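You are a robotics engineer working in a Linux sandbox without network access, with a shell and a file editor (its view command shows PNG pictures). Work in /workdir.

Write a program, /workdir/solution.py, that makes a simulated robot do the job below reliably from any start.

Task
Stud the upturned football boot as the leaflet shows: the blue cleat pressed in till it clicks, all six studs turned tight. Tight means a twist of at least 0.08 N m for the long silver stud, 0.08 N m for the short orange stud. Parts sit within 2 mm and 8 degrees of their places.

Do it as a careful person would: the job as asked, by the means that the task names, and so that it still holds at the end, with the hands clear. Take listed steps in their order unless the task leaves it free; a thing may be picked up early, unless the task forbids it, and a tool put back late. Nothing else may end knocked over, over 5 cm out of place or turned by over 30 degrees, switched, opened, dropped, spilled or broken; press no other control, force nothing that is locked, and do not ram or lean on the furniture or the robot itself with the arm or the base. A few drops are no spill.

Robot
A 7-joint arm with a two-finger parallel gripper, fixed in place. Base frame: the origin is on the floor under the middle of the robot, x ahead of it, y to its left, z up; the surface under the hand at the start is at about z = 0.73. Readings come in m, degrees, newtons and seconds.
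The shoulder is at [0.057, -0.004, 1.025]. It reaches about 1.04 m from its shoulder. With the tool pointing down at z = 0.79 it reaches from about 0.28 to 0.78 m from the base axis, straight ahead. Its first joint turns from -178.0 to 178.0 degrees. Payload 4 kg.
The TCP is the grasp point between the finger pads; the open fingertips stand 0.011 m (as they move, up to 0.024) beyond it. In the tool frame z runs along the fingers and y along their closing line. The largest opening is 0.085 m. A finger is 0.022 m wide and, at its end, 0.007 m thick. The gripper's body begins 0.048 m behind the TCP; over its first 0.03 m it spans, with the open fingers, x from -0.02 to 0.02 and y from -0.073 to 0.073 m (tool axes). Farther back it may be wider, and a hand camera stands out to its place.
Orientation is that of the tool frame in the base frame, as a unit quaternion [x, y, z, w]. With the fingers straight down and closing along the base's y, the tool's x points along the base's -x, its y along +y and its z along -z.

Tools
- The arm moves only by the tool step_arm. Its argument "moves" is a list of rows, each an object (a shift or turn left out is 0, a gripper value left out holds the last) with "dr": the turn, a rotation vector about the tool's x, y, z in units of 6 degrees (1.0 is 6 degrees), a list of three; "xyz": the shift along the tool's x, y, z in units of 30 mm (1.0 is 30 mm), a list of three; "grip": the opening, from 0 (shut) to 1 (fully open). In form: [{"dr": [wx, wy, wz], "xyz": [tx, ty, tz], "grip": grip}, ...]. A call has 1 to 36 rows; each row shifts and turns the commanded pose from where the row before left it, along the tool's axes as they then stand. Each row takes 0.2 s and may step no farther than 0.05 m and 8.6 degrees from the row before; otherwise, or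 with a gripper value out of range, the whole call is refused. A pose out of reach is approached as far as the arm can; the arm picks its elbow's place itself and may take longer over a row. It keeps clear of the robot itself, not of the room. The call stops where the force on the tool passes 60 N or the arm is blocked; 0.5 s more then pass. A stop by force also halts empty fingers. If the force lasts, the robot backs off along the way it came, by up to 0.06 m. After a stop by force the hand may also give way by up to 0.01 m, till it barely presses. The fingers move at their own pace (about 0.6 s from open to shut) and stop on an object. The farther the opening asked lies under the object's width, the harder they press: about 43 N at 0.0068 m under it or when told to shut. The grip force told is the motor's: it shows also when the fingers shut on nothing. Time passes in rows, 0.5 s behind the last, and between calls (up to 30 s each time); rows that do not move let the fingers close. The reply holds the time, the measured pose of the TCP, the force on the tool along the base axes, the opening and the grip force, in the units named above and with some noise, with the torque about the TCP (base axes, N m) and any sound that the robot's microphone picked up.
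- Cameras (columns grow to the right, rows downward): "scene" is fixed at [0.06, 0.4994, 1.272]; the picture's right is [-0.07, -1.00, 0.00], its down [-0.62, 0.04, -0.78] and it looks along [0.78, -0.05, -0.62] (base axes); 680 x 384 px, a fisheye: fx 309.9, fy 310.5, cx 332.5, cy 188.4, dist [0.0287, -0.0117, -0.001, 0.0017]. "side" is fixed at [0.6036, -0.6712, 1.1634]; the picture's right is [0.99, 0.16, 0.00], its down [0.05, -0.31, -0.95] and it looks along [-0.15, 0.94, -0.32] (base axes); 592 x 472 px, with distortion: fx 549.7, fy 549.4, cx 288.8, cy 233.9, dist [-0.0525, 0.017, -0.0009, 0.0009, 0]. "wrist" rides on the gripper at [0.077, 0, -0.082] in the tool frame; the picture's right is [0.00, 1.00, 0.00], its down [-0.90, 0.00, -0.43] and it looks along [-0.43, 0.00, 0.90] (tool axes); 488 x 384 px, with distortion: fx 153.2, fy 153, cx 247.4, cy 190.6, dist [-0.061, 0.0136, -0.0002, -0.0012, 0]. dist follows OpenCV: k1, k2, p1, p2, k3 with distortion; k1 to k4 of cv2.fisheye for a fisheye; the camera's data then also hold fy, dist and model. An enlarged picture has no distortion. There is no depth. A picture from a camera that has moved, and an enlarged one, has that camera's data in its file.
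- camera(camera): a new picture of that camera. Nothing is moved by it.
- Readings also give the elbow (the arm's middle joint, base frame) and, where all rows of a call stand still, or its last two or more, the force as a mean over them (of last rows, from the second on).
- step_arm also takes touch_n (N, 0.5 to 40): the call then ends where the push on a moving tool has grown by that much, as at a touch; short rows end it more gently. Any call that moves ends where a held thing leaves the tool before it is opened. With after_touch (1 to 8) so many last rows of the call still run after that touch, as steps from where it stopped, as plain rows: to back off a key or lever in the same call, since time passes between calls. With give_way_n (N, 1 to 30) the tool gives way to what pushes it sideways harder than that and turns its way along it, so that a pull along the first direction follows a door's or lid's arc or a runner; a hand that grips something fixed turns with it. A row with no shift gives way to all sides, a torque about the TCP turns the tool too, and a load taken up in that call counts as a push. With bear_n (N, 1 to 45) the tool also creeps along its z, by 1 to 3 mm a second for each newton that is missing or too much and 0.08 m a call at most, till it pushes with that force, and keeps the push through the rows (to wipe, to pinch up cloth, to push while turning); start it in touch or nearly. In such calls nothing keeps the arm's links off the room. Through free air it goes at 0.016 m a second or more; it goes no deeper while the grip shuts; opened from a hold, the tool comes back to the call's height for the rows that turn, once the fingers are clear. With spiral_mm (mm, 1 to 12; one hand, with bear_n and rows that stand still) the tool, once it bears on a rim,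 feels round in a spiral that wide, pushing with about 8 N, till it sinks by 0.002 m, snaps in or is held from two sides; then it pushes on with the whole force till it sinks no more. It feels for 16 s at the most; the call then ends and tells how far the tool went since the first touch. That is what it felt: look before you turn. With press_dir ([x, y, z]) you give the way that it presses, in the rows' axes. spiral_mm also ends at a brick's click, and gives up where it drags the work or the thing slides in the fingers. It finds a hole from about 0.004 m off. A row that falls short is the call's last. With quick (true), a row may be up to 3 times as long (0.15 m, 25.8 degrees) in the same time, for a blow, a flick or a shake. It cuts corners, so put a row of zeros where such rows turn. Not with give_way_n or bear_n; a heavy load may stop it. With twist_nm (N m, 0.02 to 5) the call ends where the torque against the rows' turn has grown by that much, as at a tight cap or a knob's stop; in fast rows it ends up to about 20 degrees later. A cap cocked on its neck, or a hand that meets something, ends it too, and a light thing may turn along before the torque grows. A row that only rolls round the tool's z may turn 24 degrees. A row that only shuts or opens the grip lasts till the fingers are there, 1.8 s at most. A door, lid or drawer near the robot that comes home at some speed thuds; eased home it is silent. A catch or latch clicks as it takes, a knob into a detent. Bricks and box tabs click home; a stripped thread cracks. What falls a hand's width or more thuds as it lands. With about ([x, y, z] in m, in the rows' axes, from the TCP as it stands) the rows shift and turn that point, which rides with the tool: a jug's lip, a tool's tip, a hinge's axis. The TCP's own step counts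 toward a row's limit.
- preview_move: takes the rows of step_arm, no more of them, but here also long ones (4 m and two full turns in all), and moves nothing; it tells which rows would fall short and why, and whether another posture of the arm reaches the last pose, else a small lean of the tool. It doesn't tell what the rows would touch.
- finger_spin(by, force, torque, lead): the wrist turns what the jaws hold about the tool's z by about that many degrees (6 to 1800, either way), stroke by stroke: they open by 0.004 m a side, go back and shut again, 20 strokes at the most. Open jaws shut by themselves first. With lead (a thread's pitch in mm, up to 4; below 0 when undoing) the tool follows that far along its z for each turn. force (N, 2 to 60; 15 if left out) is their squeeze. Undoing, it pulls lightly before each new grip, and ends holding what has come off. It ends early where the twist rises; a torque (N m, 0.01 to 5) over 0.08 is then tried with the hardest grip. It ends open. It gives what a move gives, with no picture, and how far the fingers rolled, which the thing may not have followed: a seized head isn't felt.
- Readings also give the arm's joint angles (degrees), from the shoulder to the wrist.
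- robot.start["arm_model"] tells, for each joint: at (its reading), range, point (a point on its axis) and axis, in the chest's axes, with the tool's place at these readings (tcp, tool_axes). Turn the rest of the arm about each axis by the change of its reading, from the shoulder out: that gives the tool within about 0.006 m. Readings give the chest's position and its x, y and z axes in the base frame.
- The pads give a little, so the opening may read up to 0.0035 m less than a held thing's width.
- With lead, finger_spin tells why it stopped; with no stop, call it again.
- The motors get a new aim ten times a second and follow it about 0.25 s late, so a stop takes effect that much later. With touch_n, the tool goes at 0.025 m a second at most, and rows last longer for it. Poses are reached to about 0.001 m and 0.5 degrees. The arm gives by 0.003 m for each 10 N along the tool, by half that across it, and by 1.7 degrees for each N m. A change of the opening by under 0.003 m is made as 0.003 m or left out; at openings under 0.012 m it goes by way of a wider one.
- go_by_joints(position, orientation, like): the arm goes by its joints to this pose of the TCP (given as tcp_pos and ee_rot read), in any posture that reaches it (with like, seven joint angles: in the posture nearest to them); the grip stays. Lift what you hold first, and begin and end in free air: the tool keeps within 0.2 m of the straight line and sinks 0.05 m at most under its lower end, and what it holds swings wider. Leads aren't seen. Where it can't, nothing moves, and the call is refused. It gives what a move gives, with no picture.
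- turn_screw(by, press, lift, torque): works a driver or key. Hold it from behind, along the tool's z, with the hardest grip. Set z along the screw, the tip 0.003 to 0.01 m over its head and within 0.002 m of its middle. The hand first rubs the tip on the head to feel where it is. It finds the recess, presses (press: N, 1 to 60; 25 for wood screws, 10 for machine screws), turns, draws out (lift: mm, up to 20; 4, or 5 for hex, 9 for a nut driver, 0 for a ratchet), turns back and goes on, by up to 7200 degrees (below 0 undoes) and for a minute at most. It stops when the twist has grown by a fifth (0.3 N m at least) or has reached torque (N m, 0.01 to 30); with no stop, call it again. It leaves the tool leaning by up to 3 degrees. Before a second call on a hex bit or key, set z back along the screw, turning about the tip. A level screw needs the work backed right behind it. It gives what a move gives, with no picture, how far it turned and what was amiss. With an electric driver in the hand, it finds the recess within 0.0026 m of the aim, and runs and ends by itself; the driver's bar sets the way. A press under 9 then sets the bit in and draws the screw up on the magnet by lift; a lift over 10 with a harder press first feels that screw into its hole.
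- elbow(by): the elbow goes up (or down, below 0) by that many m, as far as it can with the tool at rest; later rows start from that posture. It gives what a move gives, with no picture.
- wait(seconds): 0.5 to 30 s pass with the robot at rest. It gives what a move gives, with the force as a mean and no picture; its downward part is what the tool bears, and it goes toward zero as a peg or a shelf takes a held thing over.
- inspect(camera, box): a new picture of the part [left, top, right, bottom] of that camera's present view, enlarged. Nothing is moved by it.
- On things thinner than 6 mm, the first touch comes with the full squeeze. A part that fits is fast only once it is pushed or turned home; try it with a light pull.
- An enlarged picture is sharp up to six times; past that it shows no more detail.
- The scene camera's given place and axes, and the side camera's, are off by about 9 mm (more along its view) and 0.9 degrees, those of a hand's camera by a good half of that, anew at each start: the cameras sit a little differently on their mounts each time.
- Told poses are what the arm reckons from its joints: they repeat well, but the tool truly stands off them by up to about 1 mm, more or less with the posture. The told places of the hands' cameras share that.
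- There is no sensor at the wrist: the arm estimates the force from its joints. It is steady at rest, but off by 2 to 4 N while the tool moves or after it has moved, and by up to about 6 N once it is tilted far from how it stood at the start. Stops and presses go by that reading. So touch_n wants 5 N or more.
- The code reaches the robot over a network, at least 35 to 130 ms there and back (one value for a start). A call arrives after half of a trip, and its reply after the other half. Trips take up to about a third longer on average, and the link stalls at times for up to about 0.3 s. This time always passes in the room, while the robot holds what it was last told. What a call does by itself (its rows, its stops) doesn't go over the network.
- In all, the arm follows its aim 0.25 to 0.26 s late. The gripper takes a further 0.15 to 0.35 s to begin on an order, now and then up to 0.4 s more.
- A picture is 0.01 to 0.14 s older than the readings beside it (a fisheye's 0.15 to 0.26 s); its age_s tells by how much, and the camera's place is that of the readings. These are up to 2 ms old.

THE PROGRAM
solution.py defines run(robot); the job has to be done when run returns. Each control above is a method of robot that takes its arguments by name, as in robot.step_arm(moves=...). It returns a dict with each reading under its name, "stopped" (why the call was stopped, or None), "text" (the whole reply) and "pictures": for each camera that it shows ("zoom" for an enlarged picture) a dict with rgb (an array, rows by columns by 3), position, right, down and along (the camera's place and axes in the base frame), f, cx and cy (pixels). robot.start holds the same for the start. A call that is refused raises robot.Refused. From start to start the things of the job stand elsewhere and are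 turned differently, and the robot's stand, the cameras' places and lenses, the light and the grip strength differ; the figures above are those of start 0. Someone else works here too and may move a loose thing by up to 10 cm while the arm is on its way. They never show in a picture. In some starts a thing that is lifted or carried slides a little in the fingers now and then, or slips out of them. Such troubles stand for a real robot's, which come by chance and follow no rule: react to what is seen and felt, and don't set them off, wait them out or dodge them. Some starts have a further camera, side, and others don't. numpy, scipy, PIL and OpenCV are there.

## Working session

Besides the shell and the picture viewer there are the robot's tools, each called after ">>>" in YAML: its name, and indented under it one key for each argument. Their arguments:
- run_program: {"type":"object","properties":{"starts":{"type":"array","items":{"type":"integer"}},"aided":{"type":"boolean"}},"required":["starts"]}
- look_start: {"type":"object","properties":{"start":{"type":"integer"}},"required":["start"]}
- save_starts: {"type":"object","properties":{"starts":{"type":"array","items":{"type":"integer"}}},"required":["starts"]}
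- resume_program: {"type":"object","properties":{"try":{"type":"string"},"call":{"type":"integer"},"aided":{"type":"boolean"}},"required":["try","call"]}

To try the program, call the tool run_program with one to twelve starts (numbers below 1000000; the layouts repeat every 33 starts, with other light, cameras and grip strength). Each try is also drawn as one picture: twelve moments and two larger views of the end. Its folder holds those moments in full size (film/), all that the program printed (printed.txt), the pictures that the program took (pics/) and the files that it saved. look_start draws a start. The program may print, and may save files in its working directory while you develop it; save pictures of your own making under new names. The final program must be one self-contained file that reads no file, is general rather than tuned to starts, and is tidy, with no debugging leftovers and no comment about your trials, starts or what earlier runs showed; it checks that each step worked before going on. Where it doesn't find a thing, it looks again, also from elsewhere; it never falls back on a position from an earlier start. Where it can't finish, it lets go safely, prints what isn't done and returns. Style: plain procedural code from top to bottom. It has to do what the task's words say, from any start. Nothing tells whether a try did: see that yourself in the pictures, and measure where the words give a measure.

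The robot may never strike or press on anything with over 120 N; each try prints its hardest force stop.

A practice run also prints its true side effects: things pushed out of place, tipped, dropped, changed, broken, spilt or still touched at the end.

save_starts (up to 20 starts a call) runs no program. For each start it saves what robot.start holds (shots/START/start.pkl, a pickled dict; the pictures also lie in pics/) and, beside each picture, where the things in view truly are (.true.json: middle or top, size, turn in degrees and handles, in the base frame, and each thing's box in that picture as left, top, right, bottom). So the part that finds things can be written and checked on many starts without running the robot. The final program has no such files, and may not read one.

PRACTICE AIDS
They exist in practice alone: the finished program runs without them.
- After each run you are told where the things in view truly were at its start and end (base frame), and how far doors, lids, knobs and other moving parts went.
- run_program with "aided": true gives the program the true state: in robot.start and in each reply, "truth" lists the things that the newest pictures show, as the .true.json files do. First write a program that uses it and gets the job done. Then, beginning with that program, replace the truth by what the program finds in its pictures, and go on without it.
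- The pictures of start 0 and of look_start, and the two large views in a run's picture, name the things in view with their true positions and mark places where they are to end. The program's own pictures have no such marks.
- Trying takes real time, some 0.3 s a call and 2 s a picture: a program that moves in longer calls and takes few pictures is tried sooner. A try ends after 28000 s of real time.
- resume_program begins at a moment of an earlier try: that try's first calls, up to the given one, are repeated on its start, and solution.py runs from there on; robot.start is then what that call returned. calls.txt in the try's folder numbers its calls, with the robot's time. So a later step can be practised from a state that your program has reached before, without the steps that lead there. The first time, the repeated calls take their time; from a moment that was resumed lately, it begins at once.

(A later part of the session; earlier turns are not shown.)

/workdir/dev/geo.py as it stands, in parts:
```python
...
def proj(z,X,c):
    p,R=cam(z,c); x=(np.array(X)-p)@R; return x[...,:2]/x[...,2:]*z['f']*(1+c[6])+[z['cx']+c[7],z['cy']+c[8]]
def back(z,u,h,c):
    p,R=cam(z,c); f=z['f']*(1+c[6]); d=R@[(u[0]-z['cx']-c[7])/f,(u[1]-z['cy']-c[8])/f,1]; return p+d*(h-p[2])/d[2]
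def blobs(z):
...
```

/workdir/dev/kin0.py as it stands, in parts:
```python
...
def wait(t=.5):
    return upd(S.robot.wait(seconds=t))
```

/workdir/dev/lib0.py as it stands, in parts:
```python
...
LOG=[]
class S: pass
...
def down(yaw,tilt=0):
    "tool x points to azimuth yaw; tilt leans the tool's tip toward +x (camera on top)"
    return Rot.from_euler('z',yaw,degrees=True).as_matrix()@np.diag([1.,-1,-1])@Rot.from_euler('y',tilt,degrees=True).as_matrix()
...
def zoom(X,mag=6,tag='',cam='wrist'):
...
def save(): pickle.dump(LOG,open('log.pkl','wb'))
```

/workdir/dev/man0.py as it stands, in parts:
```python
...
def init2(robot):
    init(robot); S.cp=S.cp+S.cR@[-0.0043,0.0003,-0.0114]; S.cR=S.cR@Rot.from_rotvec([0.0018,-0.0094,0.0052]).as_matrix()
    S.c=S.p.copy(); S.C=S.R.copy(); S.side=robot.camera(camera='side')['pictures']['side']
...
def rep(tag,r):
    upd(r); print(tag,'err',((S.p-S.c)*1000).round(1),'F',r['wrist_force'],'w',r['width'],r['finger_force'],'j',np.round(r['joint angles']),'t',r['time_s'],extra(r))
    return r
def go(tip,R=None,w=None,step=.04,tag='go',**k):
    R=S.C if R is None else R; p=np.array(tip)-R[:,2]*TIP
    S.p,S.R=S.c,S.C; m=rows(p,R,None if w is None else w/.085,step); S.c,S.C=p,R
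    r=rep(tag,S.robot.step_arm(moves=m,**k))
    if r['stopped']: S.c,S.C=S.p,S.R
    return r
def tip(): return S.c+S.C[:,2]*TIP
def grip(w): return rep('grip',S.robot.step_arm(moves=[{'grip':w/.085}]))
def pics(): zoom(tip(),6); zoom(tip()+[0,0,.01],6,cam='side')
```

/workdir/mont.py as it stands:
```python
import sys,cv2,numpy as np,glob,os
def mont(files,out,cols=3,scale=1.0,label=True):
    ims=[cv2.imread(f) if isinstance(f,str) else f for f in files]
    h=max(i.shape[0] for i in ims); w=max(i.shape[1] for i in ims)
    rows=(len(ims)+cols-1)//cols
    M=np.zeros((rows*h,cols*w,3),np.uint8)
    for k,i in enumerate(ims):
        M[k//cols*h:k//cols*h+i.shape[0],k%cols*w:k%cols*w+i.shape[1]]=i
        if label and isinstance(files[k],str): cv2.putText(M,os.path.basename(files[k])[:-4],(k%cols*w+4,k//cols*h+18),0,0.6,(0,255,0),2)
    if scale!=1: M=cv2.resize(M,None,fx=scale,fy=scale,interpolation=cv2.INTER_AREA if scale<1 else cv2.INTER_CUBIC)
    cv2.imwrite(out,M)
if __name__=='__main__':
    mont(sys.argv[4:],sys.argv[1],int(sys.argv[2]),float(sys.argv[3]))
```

View /workdir/v/a.png

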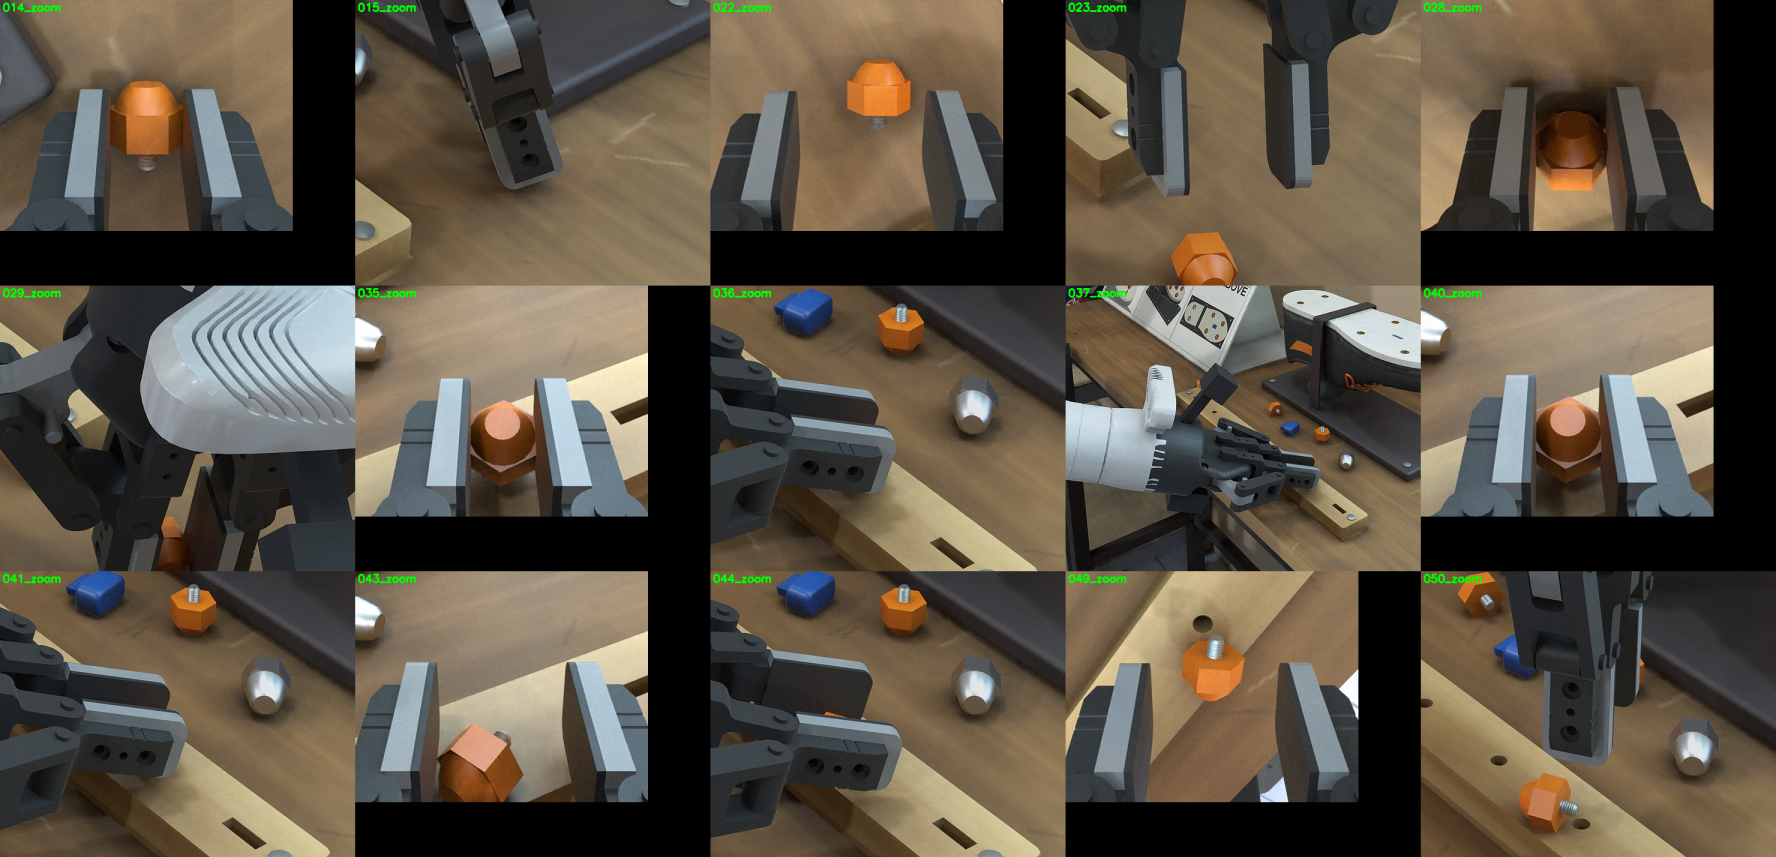

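```bash
cd /workdir; sed -n 24,36p runs/007_start0/calls.txt | tr '\n' ';'; cat > dev/t5.py <<'E'
def run(robot):
    init2(robot)
    hole=O+U*.0947+Z*.0163
    print(tip())
    r=rep('spiral',robot.step_arm(moves=[{}]*3,bear_n=8,spiral_mm=5,press_dir=(S.C.T@-Z).tolist())); S.c,S.C=S.p,S.R
    print(tip()); pics()
    grip(.026); pics(); go(tip()+Z*.03)
    go(hole+Z*.04,down(20)); pics()
    go(hole+Z*.002); grip(0); pics(); go(hole+Z*.03); pics()
    b=np.array([0.6637,-0.0034,0.8628])
    go(hole+Z*.15); go(b+Z*.03,down(-90)); go(b+Z*.010); pics()
    go(b+Z*.002,step=.001,touch_n=6,tag='in'); print(tip()-b); pics()
    for k in range(2):
        r=rep('spin',robot.finger_spin(by=1800,lead=0.8,torque=0.15)); S.c,S.C=S.p,S.R; print(tip()-b,S.R[:,0]); pics()
    save()
E
cat dev/lib0.py dev/kin0.py dev/man0.py dev/t5.py | sed "s/^    print('zoom'.*//" > solution.py
```

```text
24 34.9 s inspect;25 35.9 s step_arm;26 39.2 s step_arm;27 41.2 s step_arm;28 42.1 s step_arm;29 42.2 s inspect;30 42.4 s inspect;31 42.6 s inspect;32 44.6 s step_arm;33 44.7 s inspect;34 44.9 s inspect;35 46.1 s step_arm;36 46.3 s inspect;
```

>>> resume_program:
  try: "007_start0"
  call: 28
  aided: true

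```text
start 0: the program ran to its end; ended at 203 s after 33 calls; force stops 0; side effects: none; picture: runs/008_start0/film.png
truly, at the start (base frame, m): blue centre cleat middle [0.533, 0.033, 0.736], turned 62.0 degrees; long silver stud middle [0.364, 0.071, 0.738], turned -160.0 degrees; long silver stud middle [0.605, -0.027, 0.738], turned -90.0 degrees; short orange stud middle [0.4, 0.115, 0.738], turned 12.0 degrees; short orange stud middle [0.668, -0.071, 0.738], turned 13.0 degrees; short orange stud middle [0.575, 0.019, 0.74], turned -156.0 degrees; short orange stud middle [0.512, 0.072, 0.738], turned 119.0 degrees; boot leaflet middle [0.334, 0.368, 0.863], turned -45.0 degrees
truly, at the end (base frame, m): blue centre cleat middle [0.533, 0.033, 0.736], turned 62.0 degrees; long silver stud middle [0.364, 0.071, 0.738], turned -160.0 degrees; long silver stud middle [0.605, -0.027, 0.738], turned -90.0 degrees; short orange stud middle [0.4, 0.115, 0.738], turned 12.0 degrees; short orange stud middle [0.665, -0.005, 0.873], turned 149.0 degrees; short orange stud middle [0.575, 0.019, 0.74], turned -156.0 degrees; short orange stud middle [0.512, 0.072, 0.738], turned 119.0 degrees; black heel tip middle [0.783, -0.151, 0.745], turned 45.0 degrees; black heel tip middle [0.736, -0.197, 0.745], turned 45.0 degrees; worn heel tip middle [0.828, -0.273, 0.87], turned 45.0 degrees; worn heel tip middle [0.901, -0.346, 0.87], turned 45.0 degrees
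3  0.7634]
spiral err [ 0.4  3.  -7.2] F [-2.3, -0.7, 2.4] w 0.0161 42.6 j [-90. 104. -57. 124.  36. -22.  79.] t 54.9 mean force: [-2.48, -1.18, 9.63] | wrist_torque: [-0.22, 0.13, 0.08] | the tool went since the first touch: [0.0005, 0.0022, -0.0053] | stopped in row 3: it sank and bears again, or is held from two sides; the commanded pose is now the measured one
[ 0.5742 -0.0901  0.7564]
grip err [0. 0. 0.] F [-0.9, -0.9, 1.5] w 0.0255 0.1 j [-90. 104. -57. 124.  36. -22.  79.] t 56.5 mean force: [-0.99, -0.69, 1.59] | wrist_torque: [-0.24, 0.1, 0.06]
go err [-0.1  0.3  0. ] F [-1.0, 0.4, 0.4] w 0.0255 0.1 j [-89.  99. -58. 127.  33. -24.  78.] t 57.7 wrist_torque: [-0.1, -0.19, -0.02]
go err [0.2 0.6 0.9] F [-1.5, 1.1, 1.6] w 0.0255 0.1 j [-8. 43.  4. 90. -4. 47. 33.] t 60.5 wrist_torque: [-0.17, -0.08, -0.05]
go err [ 0.3  0.2 -0.2] F [-1.2, 0.9, 0.3] w 0.0255 0.0 j [-8. 47.  4. 91. -4. 42. 33.] t 61.6 wrist_torque: [-0.21, -0.23, -0.11]
grip err [0.2 1.5 0.2] F [-1.8, 2.2, 1.1] w 0.0161 43.1 j [-8. 47.  4. 91. -4. 43. 33.] t 62.9 mean force: [-1.44, 1.53, 0.85] | wrist_torque: [-0.1, -0.18, -0.15]
go err [0.3 0.3 0.3] F [-2.8, 0.3, 0.3] w 0.0161 42.2 j [-8. 44.  4. 90. -4. 46. 33.] t 64.1 wrist_torque: [0.1, -0.55, 0.03]
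go err [-0.2  0.3  0.4] F [-1.9, 2.2, -0.3] w 0.0161 42.4 j [-8. 34.  4. 83. -2. 63. 32.] t 65.7 wrist_torque: [-0.16, -0.22, -0.01]
go err [0.  0.8 0.4] F [-1.0, 0.5, 3.2] w 0.0161 42.7 j [ 13.  48.  29.  61. -22.  76. -76.] t 69.3 wrist_torque: [-0.16, 0.0, -0.01]
go err [ 0.6 -0.4  1. ] F [-0.6, 2.2, 1.0] w 0.0161 42.7 j [ 13.  49.  30.  63. -23.  73. -75.] t 70.2 wrist_torque: [-0.29, 0.03, -0.06]
in err [0.3 0.1 6.2] F [0.6, 1.8, 1.0] w 0.0161 42.9 j [ 13.  49.  30.  64. -23.  73. -75.] t 72.9 wrist_torque: [-0.17, 0.11, -0.03] | stopped in row 9: the force on the tool changed by as much as was asked; the commanded pose now lies on the row's line, as far along as the tool got
[0.0003 0.0001 0.0082]
spin err [-0.6 -1.   0.3] F [-1.8, 0.7, 0.3] w 0.0248 0.1 j [  18.   51.   41.   64.  -31.   75. -161.] t 132.5 mean force: [-1.71, 0.8, 0.54] | wrist_torque: [-0.32, -0.37, 0.02] | fingers rolled: 810.0 | strokes: 6
[-0.0002 -0.0011  0.0085] [-0.9999  0.01   -0.006 ]
spin err [ 0.2 -0.3  0.7] F [-0.6, -1.6, 1.6] w 0.0248 0.0 j [  18.   51.   41.   63.  -31.   76. -162.] t 203.1 mean force: [-0.52, -1.86, 1.67] | wrist_torque: [0.19, -0.19, -0.1] | fingers rolled: 900.0 | strokes: 6
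[-0.0002 -0.0016  0.0092] [-1.      0.008   0.0059]
```

```bash
cd /workdir; R=$(ls -d runs/* | tail -1); python3 mont.py v/a.png 6 0.52 $R/pics/*zoom*.png
```

```text
(no output)
```

View /workdir/v/a.png

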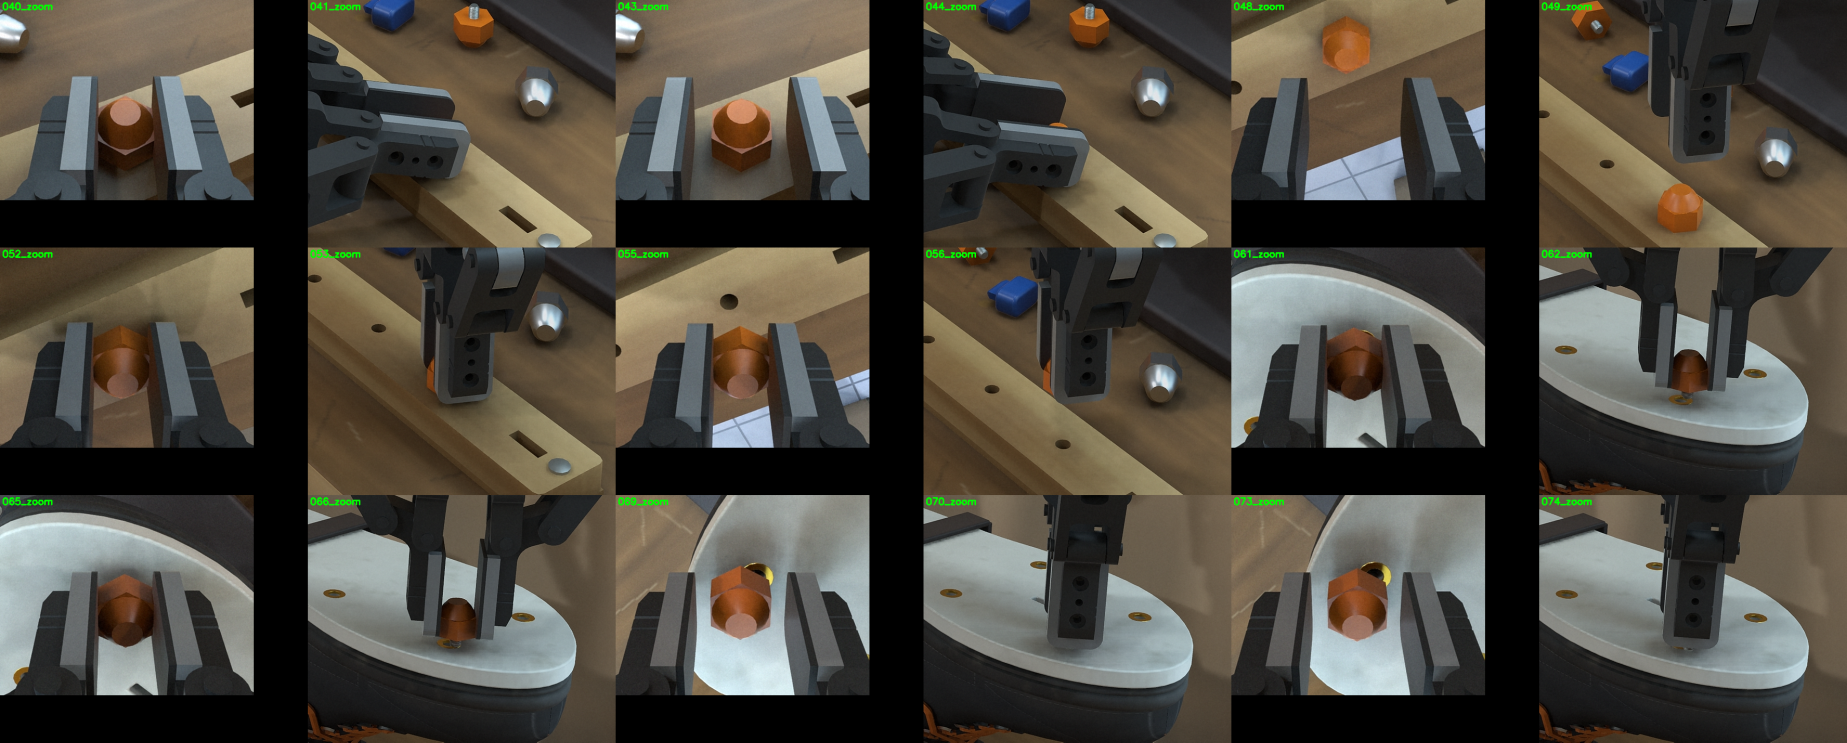

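```bash
cd /workdir; tail -14 runs/008_start0/calls.txt | tr '\n' ';'; cat > dev/t6.py <<'E'
def run(robot):
    init2(robot)
    b=np.array([0.6637,-0.0034,0.8628])
    r=rep('spiral',robot.step_arm(moves=[{}]*3,bear_n=8,spiral_mm=5)); S.c,S.C=S.p,S.R
    print(tip()-b); pics()
    for k in range(5):
        t=time.time()
        r=rep('spin',robot.finger_spin(by=1800,lead=0.8,torque=0.15)); S.c,S.C=S.p,S.R; print(tip()-b,S.R[:,0],time.time()-t,r.keys()); pics()
        print([t for t in LOG[-1]['truth'] if t['centre'][2]>.85 and 'stud' in t['name']])
        if r['stopped']: break
    save()
E
cat dev/lib0.py dev/kin0.py dev/man0.py dev/t6.py | sed "s/^    print('zoom'.*//" > solution.py
```

```text
48 65.7 s step_arm;49 69.3 s step_arm;50 70.2 s step_arm;51 70.3 s inspect;52 70.5 s inspect;53 72.9 s step_arm;54 73.1 s inspect;55 73.2 s inspect;56 132.5 s finger_spin;57 132.7 s inspect;58 132.8 s inspect;59 203.1 s finger_spin;60 203.2 s inspect;61 203.4 s inspect;
```

>>> resume_program:
  try: "008_start0"
  call: 50
  aided: true

```text
start 0: the program ran to its end; ended at 261 s after 14 calls; force stops 0; side effects: none; picture: runs/009_start0/film.png
truly, at the start (base frame, m): blue centre cleat middle [0.533, 0.033, 0.736], turned 62.0 degrees; long silver stud middle [0.364, 0.071, 0.738], turned -160.0 degrees; long silver stud middle [0.605, -0.027, 0.738], turned -90.0 degrees; short orange stud middle [0.4, 0.115, 0.738], turned 12.0 degrees; short orange stud middle [0.668, -0.071, 0.738], turned 13.0 degrees; short orange stud middle [0.575, 0.019, 0.74], turned -156.0 degrees; short orange stud middle [0.512, 0.072, 0.738], turned 119.0 degrees; boot leaflet middle [0.334, 0.368, 0.863], turned -45.0 degrees
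truly, at the end (base frame, m): blue centre cleat middle [0.533, 0.033, 0.736], turned 62.0 degrees; long silver stud middle [0.364, 0.071, 0.738], turned -160.0 degrees; long silver stud middle [0.605, -0.027, 0.738], turned -90.0 degrees; short orange stud middle [0.4, 0.115, 0.738], turned 12.0 degrees; short orange stud middle [0.662, 0.0, 0.867], turned 60.0 degrees; short orange stud middle [0.575, 0.019, 0.74], turned -156.0 degrees; short orange stud middle [0.512, 0.072, 0.738], turned 119.0 degrees; black heel tip middle [0.783, -0.151, 0.745], turned 45.0 degrees; black heel tip middle [0.736, -0.197, 0.745], turned 45.0 degrees; worn heel tip middle [0.828, -0.273, 0.87], turned 45.0 degrees; worn heel tip middle [0.901, -0.346, 0.87], turned 45.0 degrees
spiral err [-2.2  1.6 -4.6] F [-0.2, -0.2, 0.9] w 0.0161 42.6 j [ 13.  49.  30.  64. -23.  73. -75.] t 78.9 mean force: [-1.19, 0.07, 9.19] | wrist_torque: [0.02, -0.05, 0.01] | the tool went since the first touch: [-0.002, 0.0011, -0.0016] | stopped in row 3: it sank and bears again, or is held from two sides; the commanded pose is now the measured one
[-0.0018  0.0009  0.0063]
spin err [ 0.4  2.7 -1.8] F [-1.2, 0.5, 0.8] w 0.0248 0.1 j [  18.   51.   41.   64.  -32.   76. -161.] t 138.8 mean force: [-1.47, 0.15, 0.95] | wrist_torque: [0.13, -0.01, -0.27] | fingers rolled: 810.0 | strokes: 6
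[-0.0015  0.0038  0.0045] [-1.     0.006  0.008] 53.6623694896698 dict_keys(['stopped', 'text', 'time_s', 'tcp_pos', 'ee_rot', 'wrist_force', 'mean force', 'wrist_torque', 'width', 'finger_force', 'joint angles', 'elbow', 'chest position', 'chest axes', 'fingers rolled', 'strokes', 'truth', 'pictures'])
[{'name': 'short orange stud', 'centre': [0.662, 0.0, 0.87], 'size': [0.016, 0.018, 0.02], 'yaw': -30.0, 'tilt': 0, 'foot_top_z': [0.86, 0.88]}]
spin err [ 0.2 -0.1 -1. ] F [-2.1, 2.3, 0.8] w 0.0248 0.0 j [  18.   50.   40.   65.  -31.   74. -161.] t 209.5 mean force: [-2.01, 2.27, 1.15] | wrist_torque: [-0.36, -0.21, -0.04] | fingers rolled: 900.0 | strokes: 6
[-0.0009  0.0037  0.0035] [-1.     0.006 -0.008] 69.6270809173584 dict_keys(['stopped', 'text', 'time_s', 'tcp_pos', 'ee_rot', 'wrist_force', 'mean force', 'wrist_torque', 'width', 'finger_force', 'joint angles', 'elbow', 'chest position', 'chest axes', 'fingers rolled', 'strokes', 'truth', 'pictures'])
[{'name': 'short orange stud', 'centre': [0.662, 0.0, 0.868], 'size': [0.016, 0.018, 0.02], 'yaw': 150.0, 'tilt': 0, 'foot_top_z': [0.858, 0.878]}]
spin err [-0.9 -0.1 -0.8] F [-2.5, 0.6, 1.5] w 0.0248 0.1 j [  3.  46.   6.  65.  -5.  68. -30.] t 260.1 mean force: [-2.45, 0.27, 1.64] | wrist_torque: [-0.13, -0.22, -0.06] | fingers rolled: 451.0 | strokes: 5 | stopped: the twist at the wrist rose to the torque asked for
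[-0.0017  0.0036  0.0027] [ 0.8376 -0.5462  0.0086] 46.60675048828125 dict_keys(['stopped', 'text', 'time_s', 'tcp_pos', 'ee_rot', 'wrist_force', 'mean force', 'wrist_torque', 'width', 'finger_force', 'joint angles', 'elbow', 'chest position', 'chest axes', 'fingers rolled', 'strokes', 'truth', 'pictures'])
[{'name': 'short orange stud', 'centre': [0.662, 0.0, 0.867], 'size': [0.016, 0.018, 0.02], 'yaw': 60.0, 'tilt': 0, 'foot_top_z': [0.857, 0.877]}]
```

```bash
cd /workdir; R=$(ls -d runs/* | tail -1); python3 mont.py v/a.png 4 0.6 $R/pics/*zoom*.png
```

```text
(no output)
```

View /workdir/v/a.png

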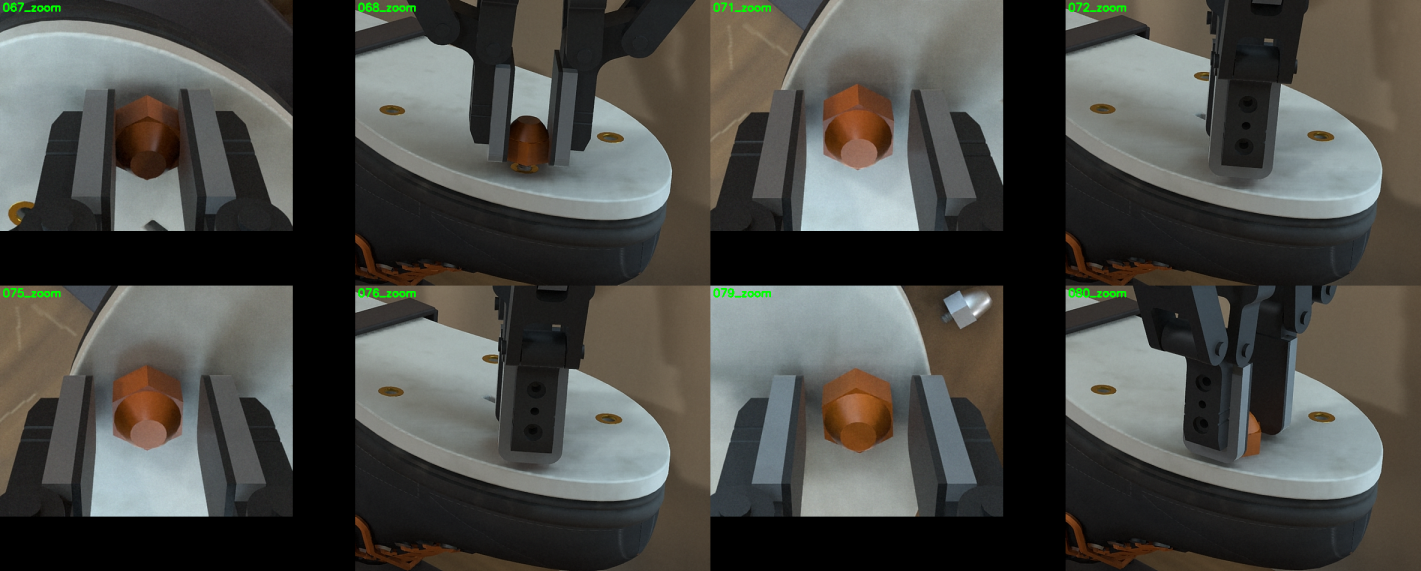

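```bash
cd /workdir/dev; cat > geo3.py <<'E'
from geo import *
c,P=pickle.load(open('/workdir/dev/geo.pkl','rb'))
for run in ('004','005','007','008','009'):
    for i,z in enumerate(pickle.load(open(f'/workdir/runs/{run}_start0/log.pkl','rb'))):
        if z['cam']!='wrist' or 'dist' in z: continue
        g=z['rgb'][...,0]; bg=cv2.medianBlur(g.copy(),int(z['f']/9)|1); m=(g<.5*bg)&(bg>110)
        n,lab,st,ce=cv2.connectedComponentsWithStats(m.astype(np.uint8)); o=[]
        for k in range(1,n):
            if st[k,4]<20: continue
            for j in (5,6,10,11,16):
                d=back(z,ce[k],P[j][2],c)-P[j]
                if np.linalg.norm(d)<.006: o.append((j,(d[:2]*1000).round(1).tolist()))
        if o and (run!='005' or i>31): print(run,i,o)
E
python3 geo3.py
```

```text
004 2 [(16, [0.1, -0.3]), (11, [0.1, -0.3]), (10, [-0.1, -0.4])]
004 3 [(16, [0.0, -0.2]), (11, [0.2, -0.1]), (10, [-0.4, -0.3])]
004 4 [(11, [0.4, -0.3]), (16, [0.1, -0.4]), (10, [0.2, -0.4])]
004 5 [(11, [0.3, -0.1]), (16, [0.1, -0.3]), (10, [0.2, -0.4])]
004 6 [(11, [0.6, -0.5]), (16, [0.2, -0.5]), (10, [0.2, -0.6])]
004 7 [(6, [-4.8, -3.2]), (5, [-4.5, -3.7])]
004 8 [(6, [-4.6, -3.0]), (5, [-4.2, -3.6])]
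004 9 [(6, [-4.7, -2.6]), (5, [-4.3, -3.0])]
004 10 [(5, [0.1, 0.3]), (6, [-0.1, 0.4])]
005 32 [(10, [-0.1, 0.1]), (11, [-0.1, 0.1]), (6, [-3.6, -1.6]), (5, [-3.2, -1.9]), (16, [-0.2, -0.0])]
005 33 [(10, [0.0, 0.1]), (11, [-0.0, 0.2]), (16, [-0.1, 0.1])]
005 35 [(11, [0.1, 0.3]), (10, [0.1, 0.2]), (16, [0.1, 0.1])]
005 36 [(10, [0.2, 0.1]), (16, [0.1, 0.1])]
005 38 [(16, [-0.1, -0.1]), (11, [0.0, -0.1]), (10, [0.0, -0.2])]
005 39 [(16, [-0.0, -0.1]), (11, [0.1, -0.1]), (10, [-0.0, -0.1])]
005 41 [(10, [-0.0, -0.0]), (11, [0.0, 0.1]), (16, [-0.1, 0.0]), (5, [-3.3, -1.7])]
005 42 [(10, [-0.1, -0.1]), (11, [-0.1, -0.1]), (16, [-0.0, -0.1])]
005 44 [(10, [0.2, -0.2]), (11, [0.2, -0.0]), (16, [0.2, -0.1])]
005 45 [(10, [0.1, -0.0]), (11, [0.1, 0.1]), (16, [0.1, -0.0])]
007 11 [(6, [-4.6, 1.4])]
007 13 [(5, [-2.1, 2.4])]
008 8 [(5, [-2.4, 2.4])]
008 14 [(11, [-3.0, 4.3])]
008 16 [(11, [-0.2, 4.8])]
009 0 [(10, [1.0, 5.0])]
```

```bash
cd /workdir/dev; cat > geo4.py <<'E'
from geo import *
c,P=pickle.load(open('/workdir/dev/geo.pkl','rb'))
P=P[[0,1,2,3,4,5,6,13,10,11,16,17,23,24]]
L=[z for z in L+pickle.load(open('/workdir/runs/004_start0/log.pkl','rb')) if z['tag'] in('rack','boot')]
Bl=[blobs(z) for z in L]
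for it,tol in enumerate((.008,.002)):
    obs=[]
    for i,z in enumerate(L):
        for u,a in Bl[i]:
            d=[np.linalg.norm(back(z,u,X[2],c)-X) for X in P]
            if min(d)<tol: obs.append((i,np.argmin(d),u))
    def f(x): return np.concatenate([(proj(L[i],x[9+3*j:12+3*j],x[:9])-u)/L[i]['f']*300 for i,j,u in obs]+[x[6:9]*[0,.1,.1]])
    s=least_squares(f,np.r_[c,P.ravel()],loss='soft_l1',f_scale=.5,x_scale='jac'); c=s.x[:9]; P=s.x[9:].reshape(-1,3)
    print(len(obs),c,np.sqrt(np.mean(s.fun**2)))
u=P[6]-P[0];u[2]=0;u/=np.linalg.norm(u); v=np.array([-u[1],u[0],0]); O=P[3].copy();O[2]=0
print(O,u); print(((P-O)@np.array([u,v,[0,0,1]]).T*1000).round(2)); print(P[11])
pickle.dump((c,P),open('/workdir/dev/geo4.pkl','wb'))
E
python3 geo4.py
```

```text
257 [-0.0043  0.0001 -0.0015  0.0012 -0.009   0.0024 -0.0039 -0.4033 -0.548 ] 0.38879843632882805
256 [-0.0043  0.0002 -0.0015  0.0015 -0.009   0.0023 -0.0038 -0.4154 -0.571 ] 0.16334328480844035
[ 0.5035 -0.0269  0.    ] [ 0.7073 -0.707   0.    ]
[[-137.79   -0.    746.38]
 [ -91.95    0.02  746.17]
 [ -45.97    0.02  746.16]
 [   0.      0.    746.12]
 [  46.07   -0.01  746.06]
 [  92.05   -0.02  746.16]
 [ 138.28   -0.    746.08]
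 [  58.52  157.1   862.45]
 [  92.85  178.41  863.15]
 [  92.94  131.41  862.98]
 [  26.67  129.9   862.82]
 [  26.63  187.92  862.94]
 [ -92.68  179.54  862.89]
 [ -92.73  136.54  862.78]]
[0.6552 0.0872 0.8629]
```

```bash
cd /workdir; sed -i 's/^U=az.*/U=az(-45);V=az(45);Z=np.array([0,0,1.]);O=np.array([0.5035,-0.0269,0.73])/; s/\[-0.0043,0.0003,-0.0114\]/[-0.0043,0.0002,-0.0015]/; s/\[0.0018,-0.0094,0.0052\]/[0.0015,-0.009,0.0023]/' dev/man0.py; cat > dev/t7.py <<'E'
def tr(name='stud',zmin=.85):
    zoom(tip(),6); print('   truth',[(t['centre'],t['yaw'],t['tilt']) for t in LOG[-1]['truth'] if t['centre'][2]>zmin and name in t['name']], 'yaw %.1f'%np.degrees(np.arctan2(S.R[1,0],S.R[0,0])),S.p)
def raw(tag,m,**k):
    r=rep(tag,S.robot.step_arm(moves=m,**k)); S.c,S.C=S.p,S.R; return r
def run(robot):
    init2(robot)
    raw('spiral',[{}]*3,bear_n=8,spiral_mm=5); tr()
    raw('first',[{'dr':[0,0,2],'xyz':[0,0,.002]}]*5,about=[-.0025,0,0]); tr()
    b=np.array([0.662,0.0002,0.863]); grip(.025)
    go(b+Z*.0065,down(-30))
    for k in range(16):
        raw('shut',[{'grip':.013/.085}])
        n=8 if k<8 else 30
        r=raw('turn',[{'dr':[0,0,30/n],'xyz':[0,0,.4/30/n]}]*n,twist_nm=.25); tr()
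        if r['stopped']: break
        raw('back',[{'grip':.025/.085}]+[{'dr':[0,0,-3.75]}]*8)
    raw('still',[{}]*5)
    raw('back',[{'grip':.025/.085}]+[{}]*3)
    raw('shut',[{'grip':0}]+[{}]*3)
    for k in range(10):
        raw('more',[{'dr':[0,0,.25]}]*2+[{}]*2); tr()
    save()
E
cat dev/lib0.py dev/kin0.py dev/man0.py dev/t7.py | sed "s/^    print('zoom'.*//" > solution.py
```

```text
(no output)
```

>>> resume_program:
  try: "008_start0"
  call: 50
  aided: true

```text
start 0: the program ran to its end; ended at 131 s after 42 calls; force stops 0; side effects: fb stud3 is still touched; picture: runs/010_start0/film.png
truly, at the start (base frame, m): blue centre cleat middle [0.533, 0.033, 0.736], turned 62.0 degrees; long silver stud middle [0.364, 0.071, 0.738], turned -160.0 degrees; long silver stud middle [0.605, -0.027, 0.738], turned -90.0 degrees; short orange stud middle [0.4, 0.115, 0.738], turned 12.0 degrees; short orange stud middle [0.668, -0.071, 0.738], turned 13.0 degrees; short orange stud middle [0.575, 0.019, 0.74], turned -156.0 degrees; short orange stud middle [0.512, 0.072, 0.738], turned 119.0 degrees; boot leaflet middle [0.334, 0.368, 0.863], turned -45.0 degrees
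truly, at the end (base frame, m): blue centre cleat middle [0.533, 0.033, 0.736], turned 62.0 degrees; long silver stud middle [0.364, 0.071, 0.738], turned -160.0 degrees; long silver stud middle [0.605, -0.027, 0.738], turned -90.0 degrees; short orange stud middle [0.4, 0.115, 0.738], turned 12.0 degrees; short orange stud middle [0.662, 0.0, 0.871], turned -130.0 degrees; short orange stud middle [0.575, 0.019, 0.74], turned -156.0 degrees; short orange stud middle [0.512, 0.072, 0.738], turned 119.0 degrees; black heel tip middle [0.783, -0.151, 0.745], turned 45.0 degrees; black heel tip middle [0.736, -0.197, 0.745], turned 45.0 degrees; worn heel tip middle [0.901, -0.346, 0.87], turned 45.0 degrees
 -26.   73. -117.] t 115.9 mean force: [-0.63, 0.16, 0.93] | wrist_torque: [0.07, -0.09, 0.07]
   truth [([0.662, 0.0, 0.871], -103.0, 0)] yaw -133.5 [ 0.6615 -0.0002  0.8914]
more err [0. 0. 0.] F [-1.5, 2.3, 2.7] w 0.0161 42.2 j [  15.   50.   34.   64.  -26.   73. -120.] t 117.5 mean force: [-1.56, 2.25, 2.64] | wrist_torque: [-0.13, -0.19, -0.01]
   truth [([0.662, 0.0, 0.871], -106.0, 0)] yaw -136.3 [ 0.6615 -0.0002  0.8914]
more err [-0.1  0.1  0. ] F [-2.1, 1.3, 2.4] w 0.0161 42.8 j [  15.   50.   34.   64.  -27.   74. -123.] t 119.1 mean force: [-2.14, 1.13, 2.33] | wrist_torque: [-0.11, -0.32, -0.05]
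   truth [([0.662, 0.0, 0.871], -109.0, 0)] yaw -139.4 [ 0.6614 -0.0001  0.8914]
more err [0. 0. 0.] F [-0.5, 0.6, 2.7] w 0.0161 42.8 j [  16.   50.   35.   64.  -27.   74. -125.] t 120.8 mean force: [-0.66, 0.49, 2.64] | wrist_torque: [0.0, -0.04, -0.13]
   truth [([0.662, 0.0, 0.871], -112.0, 0)] yaw -142.6 [ 0.6614 -0.0001  0.8914]
more err [0. 0. 0.] F [-2.5, 1.4, 1.3] w 0.0161 42.8 j [  16.   50.   36.   64.  -28.   74. -128.] t 122.4 mean force: [-2.39, 1.29, 1.12] | wrist_torque: [-0.2, -0.35, -0.06]
   truth [([0.662, 0.0, 0.871], -115.0, 0)] yaw -145.4 [ 0.6614 -0.0001  0.8914]
more err [0.  0.1 0. ] F [-1.6, 1.0, 1.8] w 0.0161 42.8 j [  16.   50.   36.   65.  -28.   74. -131.] t 124.0 mean force: [-1.63, 1.13, 1.73] | wrist_torque: [-0.27, -0.2, -0.06]
   truth [([0.662, 0.0, 0.871], -118.0, 0)] yaw -148.5 [ 0.6614 -0.      0.8914]
more err [-0.1  0.   0. ] F [-1.4, 0.7, 1.3] w 0.0161 43.1 j [  16.   50.   37.   65.  -29.   74. -133.] t 125.7 mean force: [-1.28, 0.55, 1.44] | wrist_torque: [-0.13, -0.19, 0.0]
   truth [([0.662, 0.0, 0.871], -121.0, 0)] yaw -151.2 [ 0.6613 -0.      0.8914]
more err [0. 0. 0.] F [-0.5, 1.3, 2.3] w 0.0161 42.8 j [  17.   50.   38.   65.  -29.   74. -136.] t 127.3 mean force: [-0.77, 1.48, 2.08] | wrist_torque: [-0.15, -0.03, -0.01]
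   truth [([0.662, 0.0, 0.871], -124.0, 0)] yaw -154.3 [ 0.6613 -0.      0.8914]
more err [0.  0.1 0. ] F [-0.5, 1.2, 2.1] w 0.0161 43.0 j [  17.   50.   38.   65.  -30.   74. -139.] t 128.9 mean force: [-0.43, 1.08, 1.97] | wrist_torque: [-0.08, -0.02, -0.03]
   truth [([0.662, 0.0, 0.871], -127.0, 0)] yaw -157.4 [0.6613 0.0001 0.8914]
more err [0. 0. 0.] F [0.1, 1.4, 0.8] w 0.0161 42.4 j [  17.   50.   39.   65.  -30.   74. -141.] t 130.5 mean force: [0.14, 1.39, 0.88] | wrist_torque: [-0.01, 0.14, -0.1]
   truth [([0.662, 0.0, 0.871], -130.0, 0)] yaw -160.2 [0.6613 0.0001 0.8914]
```

```bash
cd /workdir; R=$(ls -d runs/* | tail -1); grep -v '^shut\|^back' $R/printed.txt | sed 's/j \[[^]]*\]//; s/mean force[^|]*|//; s/wrist_torque//' | head -44
```

```text
spiral err [-2.4  1.8 -4.4] F [-1.3, 1.3, -0.2] w 0.0161 42.6  t 78.7  : [-0.17, -0.17, 0.01] | the tool went since the first touch: [-0.0023, 0.0013, -0.0014] | stopped in row 3: it sank and bears again, or is held from two sides; the commanded pose is now the measured one
   truth [([0.662, 0.0, 0.872], 61.0, 0)] yaw -89.8 [ 0.6618 -0.0022  0.8936]
first err [-2.2  1.2  0.2] F [-1.6, 0.4, 5.2] w 0.0161 43.0  t 80.5 : [0.09, -0.05, -0.01]
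   truth [([0.662, 0.0, 0.872], 1.0, 0)] yaw -149.8 [ 0.6596 -0.001   0.8938]
grip err [ 1.   0.  -1.3] F [-1.0, -0.2, 3.1] w 0.0248 0.0  t 82.1  : [0.0, -0.22, -0.03]
go err [ 1.4  0.3 -0.2] F [-2.0, 0.6, 1.1] w 0.0248 0.0  t 85.8 : [-0.22, -0.3, 0.05]
turn err [-1.5  1.3 -0.3] F [-6.9, 0.1, 2.9] w 0.0161 20.3  t 90.9 : [-0.07, 0.04, -0.04]
   truth [([0.662, 0.0, 0.871], -180.0, 0)] yaw 149.6 [0.6614 0.0011 0.893 ]
turn err [-1.3  0.7 -0.4] F [-8.6, 0.6, 1.2] w 0.0161 16.5  t 99.5 : [-0.05, -0.02, -0.19]
   truth [([0.662, 0.0, 0.871], 0.0, 0)] yaw 149.6 [0.6615 0.0007 0.8921]
turn err [-1.  -0.2 -0.1] F [-2.3, -0.1, 1.3] w 0.0161 16.4  t 109.0 : [-0.18, -0.16, 0.08] | stopped in row 5: the torque grew by the amount asked; the commanded pose is now the measured one
   truth [([0.662, 0.0, 0.871], -100.0, 0)] yaw -130.5 [ 0.6616 -0.0003  0.8915]
still err [0.  0.1 0. ] F [-1.6, 1.1, 1.1] w 0.0161 16.8  t 110.7  : [-0.18, -0.15, 0.09]
more err [-0.1  0.  -0.1] F [-0.7, 0.0, 1.1] w 0.0161 43.2  t 115.9  : [0.07, -0.09, 0.07]
   truth [([0.662, 0.0, 0.871], -103.0, 0)] yaw -133.5 [ 0.6615 -0.0002  0.8914]
more err [0. 0. 0.] F [-1.5, 2.3, 2.7] w 0.0161 42.2  t 117.5  : [-0.13, -0.19, -0.01]
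   truth [([0.662, 0.0, 0.871], -106.0, 0)] yaw -136.3 [ 0.6615 -0.0002  0.8914]
more err [-0.1  0.1  0. ] F [-2.1, 1.3, 2.4] w 0.0161 42.8  t 119.1  : [-0.11, -0.32, -0.05]
   truth [([0.662, 0.0, 0.871], -109.0, 0)] yaw -139.4 [ 0.6614 -0.0001  0.8914]
more err [0. 0. 0.] F [-0.5, 0.6, 2.7] w 0.0161 42.8  t 120.8  : [0.0, -0.04, -0.13]
   truth [([0.662, 0.0, 0.871], -112.0, 0)] yaw -142.6 [ 0.6614 -0.0001  0.8914]
more err [0. 0. 0.] F [-2.5, 1.4, 1.3] w 0.0161 42.8  t 122.4  : [-0.2, -0.35, -0.06]
   truth [([0.662, 0.0, 0.871], -115.0, 0)] yaw -145.4 [ 0.6614 -0.0001  0.8914]
more err [0.  0.1 0. ] F [-1.6, 1.0, 1.8] w 0.0161 42.8  t 124.0  : [-0.27, -0.2, -0.06]
   truth [([0.662, 0.0, 0.871], -118.0, 0)] yaw -148.5 [ 0.6614 -0.      0.8914]
more err [-0.1  0.   0. ] F [-1.4, 0.7, 1.3] w 0.0161 43.1  t 125.7  : [-0.13, -0.19, 0.0]
   truth [([0.662, 0.0, 0.871], -121.0, 0)] yaw -151.2 [ 0.6613 -0.      0.8914]
more err [0. 0. 0.] F [-0.5, 1.3, 2.3] w 0.0161 42.8  t 127.3  : [-0.15, -0.03, -0.01]
   truth [([0.662, 0.0, 0.871], -124.0, 0)] yaw -154.3 [ 0.6613 -0.      0.8914]
more err [0.  0.1 0. ] F [-0.5, 1.2, 2.1] w 0.0161 43.0  t 128.9  : [-0.08, -0.02, -0.03]
   truth [([0.662, 0.0, 0.871], -127.0, 0)] yaw -157.4 [0.6613 0.0001 0.8914]
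more err [0. 0. 0.] F [0.1, 1.4, 0.8] w 0.0161 42.4  t 130.5  : [-0.01, 0.14, -0.1]
   truth [([0.662, 0.0, 0.871], -130.0, 0)] yaw -160.2 [0.6613 0.0001 0.8914]
```

```bash
cd /workdir; tail -9 runs/009_start0/calls.txt | tr '\n' ';'; head -5 dev/t7.py | head -4 >> dev/man0.py; cat > dev/t8.py <<'E'
def run(robot):
    init2(robot)
    def tq():
        print('   tz',np.round([robot.wait(seconds=.5)['wrist_torque'][2] for k in range(4)],2))
    tr(); tq()
    for t in (.2,.3):
        r=rep('spin',robot.finger_spin(by=60,lead=0.8,torque=t)); S.c,S.C=S.p,S.R; tr()
    raw('shut',[{'grip':0}]+[{}]*3); tq()
    for k in range(9):
        raw('more',[{'dr':[0,0,.125 if k<6 else .4]}]*2+[{}]*2); tr(); tq()
    save()
E
cat dev/lib0.py dev/kin0.py dev/man0.py dev/t8.py | sed "s/^    print('zoom'.*//" > solution.py
```

```text
56 138.8 s finger_spin;57 138.9 s inspect;58 139.1 s inspect;59 209.5 s finger_spin;60 209.7 s inspect;61 209.8 s inspect;62 260.1 s finger_spin;63 260.3 s inspect;64 260.4 s inspect;
```

>>> resume_program:
  try: "009_start0"
  call: 62
  aided: true

```text
start 0: the program ran to its end; ended at 351 s after 70 calls; force stops 0; side effects: fb stud3 is still touched; picture: runs/011_start0/film.png
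truly, at the start (base frame, m): blue centre cleat middle [0.533, 0.033, 0.736], turned 62.0 degrees; long silver stud middle [0.364, 0.071, 0.738], turned -160.0 degrees; long silver stud middle [0.605, -0.027, 0.738], turned -90.0 degrees; short orange stud middle [0.4, 0.115, 0.738], turned 12.0 degrees; short orange stud middle [0.668, -0.071, 0.738], turned 13.0 degrees; short orange stud middle [0.575, 0.019, 0.74], turned -156.0 degrees; short orange stud middle [0.512, 0.072, 0.738], turned 119.0 degrees; boot leaflet middle [0.334, 0.368, 0.863], turned -45.0 degrees
truly, at the end (base frame, m): blue centre cleat middle [0.533, 0.033, 0.736], turned 62.0 degrees; long silver stud middle [0.364, 0.071, 0.738], turned -160.0 degrees; long silver stud middle [0.605, -0.027, 0.738], turned -90.0 degrees; short orange stud middle [0.4, 0.115, 0.738], turned 12.0 degrees; short orange stud middle [0.662, 0.0, 0.867], turned 59.0 degrees; short orange stud middle [0.575, 0.019, 0.74], turned -156.0 degrees; short orange stud middle [0.512, 0.072, 0.738], turned 119.0 degrees; black heel tip middle [0.783, -0.151, 0.745], turned 45.0 degrees; black heel tip middle [0.736, -0.197, 0.745], turned 45.0 degrees; worn heel tip middle [0.828, -0.273, 0.87], turned 45.0 degrees; worn heel tip middle [0.901, -0.346, 0.87], turned 45.0 degrees
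  tz [0.11 0.12 0.13 0.13]
more err [0. 0. 0.] F [-0.8, -0.6, 0.5] w 0.0168 42.3 j [  4.  46.   8.  65.  -6.  68. -35.] t 296.7 mean force: [-0.89, -0.57, 0.49] | wrist_torque: [-0.02, -0.12, 0.39]
   truth [([0.662, 0.0, 0.867], 58.0, 0)] yaw -38.9 [0.6611 0.0005 0.8901]
   tz [0.38 0.38 0.38 0.37]
more err [0.1 0.  0. ] F [-1.2, -0.3, -0.3] w 0.0173 43.1 j [  4.  46.   8.  65.  -6.  68. -36.] t 302.9 mean force: [-1.29, -0.27, -0.31] | wrist_torque: [0.03, -0.19, 0.45]
   truth [([0.662, 0.0, 0.867], 58.0, 0)] yaw -40.0 [0.6612 0.0005 0.8901]
   tz [0.45 0.44 0.44 0.43]
more err [0. 0. 0.] F [-2.1, 1.3, 0.6] w 0.0173 41.9 j [  4.  46.   9.  65.  -7.  68. -37.] t 309.1 mean force: [-2.04, 1.02, 0.62] | wrist_torque: [-0.27, -0.43, 0.4]
   truth [([0.662, 0.0, 0.867], 58.0, 0)] yaw -41.7 [0.6612 0.0005 0.8901]
   tz [0.4  0.39 0.39 0.38]
more err [0. 0. 0.] F [-2.1, 1.8, 1.4] w 0.0173 42.5 j [  4.  46.   9.  65.  -7.  68. -39.] t 315.4 mean force: [-2.44, 1.67, 1.53] | wrist_torque: [-0.31, -0.44, 0.41]
   truth [([0.662, 0.0, 0.867], 58.0, 0)] yaw -43.0 [0.6612 0.0005 0.8901]
   tz [0.41 0.4  0.39 0.39]
more err [0. 0. 0.] F [-1.8, 1.4, 2.0] w 0.0177 42.4 j [  4.  46.   9.  65.  -7.  68. -40.] t 321.6 mean force: [-1.77, 1.38, 1.96] | wrist_torque: [-0.21, -0.28, 0.38]
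   truth [([0.662, 0.0, 0.867], 58.0, 0)] yaw -44.7 [0.6612 0.0005 0.8901]
   tz [0.37 0.36 0.36 0.36]
more err [0. 0. 0.] F [-3.0, 1.1, 1.1] w 0.0177 43.0 j [  4.  46.  10.  65.  -8.  68. -42.] t 327.8 mean force: [-2.81, 0.99, 1.05] | wrist_torque: [-0.13, -0.46, 0.36]
   truth [([0.662, 0.0, 0.867], 59.0, 0)] yaw -46.5 [0.6612 0.0005 0.8901]
   tz [0.3  0.3  0.29 0.29]
more err [ 0.2 -0.2  0. ] F [-3.0, 0.9, 0.0] w 0.0179 42.9 j [  5.  46.  11.  65.  -8.  68. -46.] t 334.0 mean force: [-2.78, 1.05, 0.14] | wrist_torque: [-0.07, -0.45, 0.18]
   truth [([0.662, 0.0, 0.867], 59.0, 0)] yaw -51.1 [0.6614 0.0003 0.8901]
   tz [0.18 0.17 0.17 0.16]
more err [-0.1  0.2  0. ] F [-2.0, 2.2, 0.8] w 0.0184 43.2 j [  6.  47.  12.  65.  -9.  68. -50.] t 340.3 mean force: [-2.04, 1.87, 0.72] | wrist_torque: [-0.42, -0.16, 0.3]
   truth [([0.662, 0.0, 0.867], 59.0, 0)] yaw -56.1 [0.6613 0.0005 0.8901]
   tz [0.29 0.29 0.28 0.27]
more err [ 0.2 -0.3  0. ] F [-1.4, 1.7, -0.3] w 0.0184 42.9 j [  6.  47.  13.  65. -10.  68. -54.] t 346.6 mean force: [-1.31, 1.8, -0.17] | wrist_torque: [-0.33, -0.11, 0.17]
   truth [([0.662, 0.0, 0.867], 59.0, 0)] yaw -61.0 [0.6615 0.0002 0.8901]
   tz [0.16 0.15 0.15 0.15]
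```

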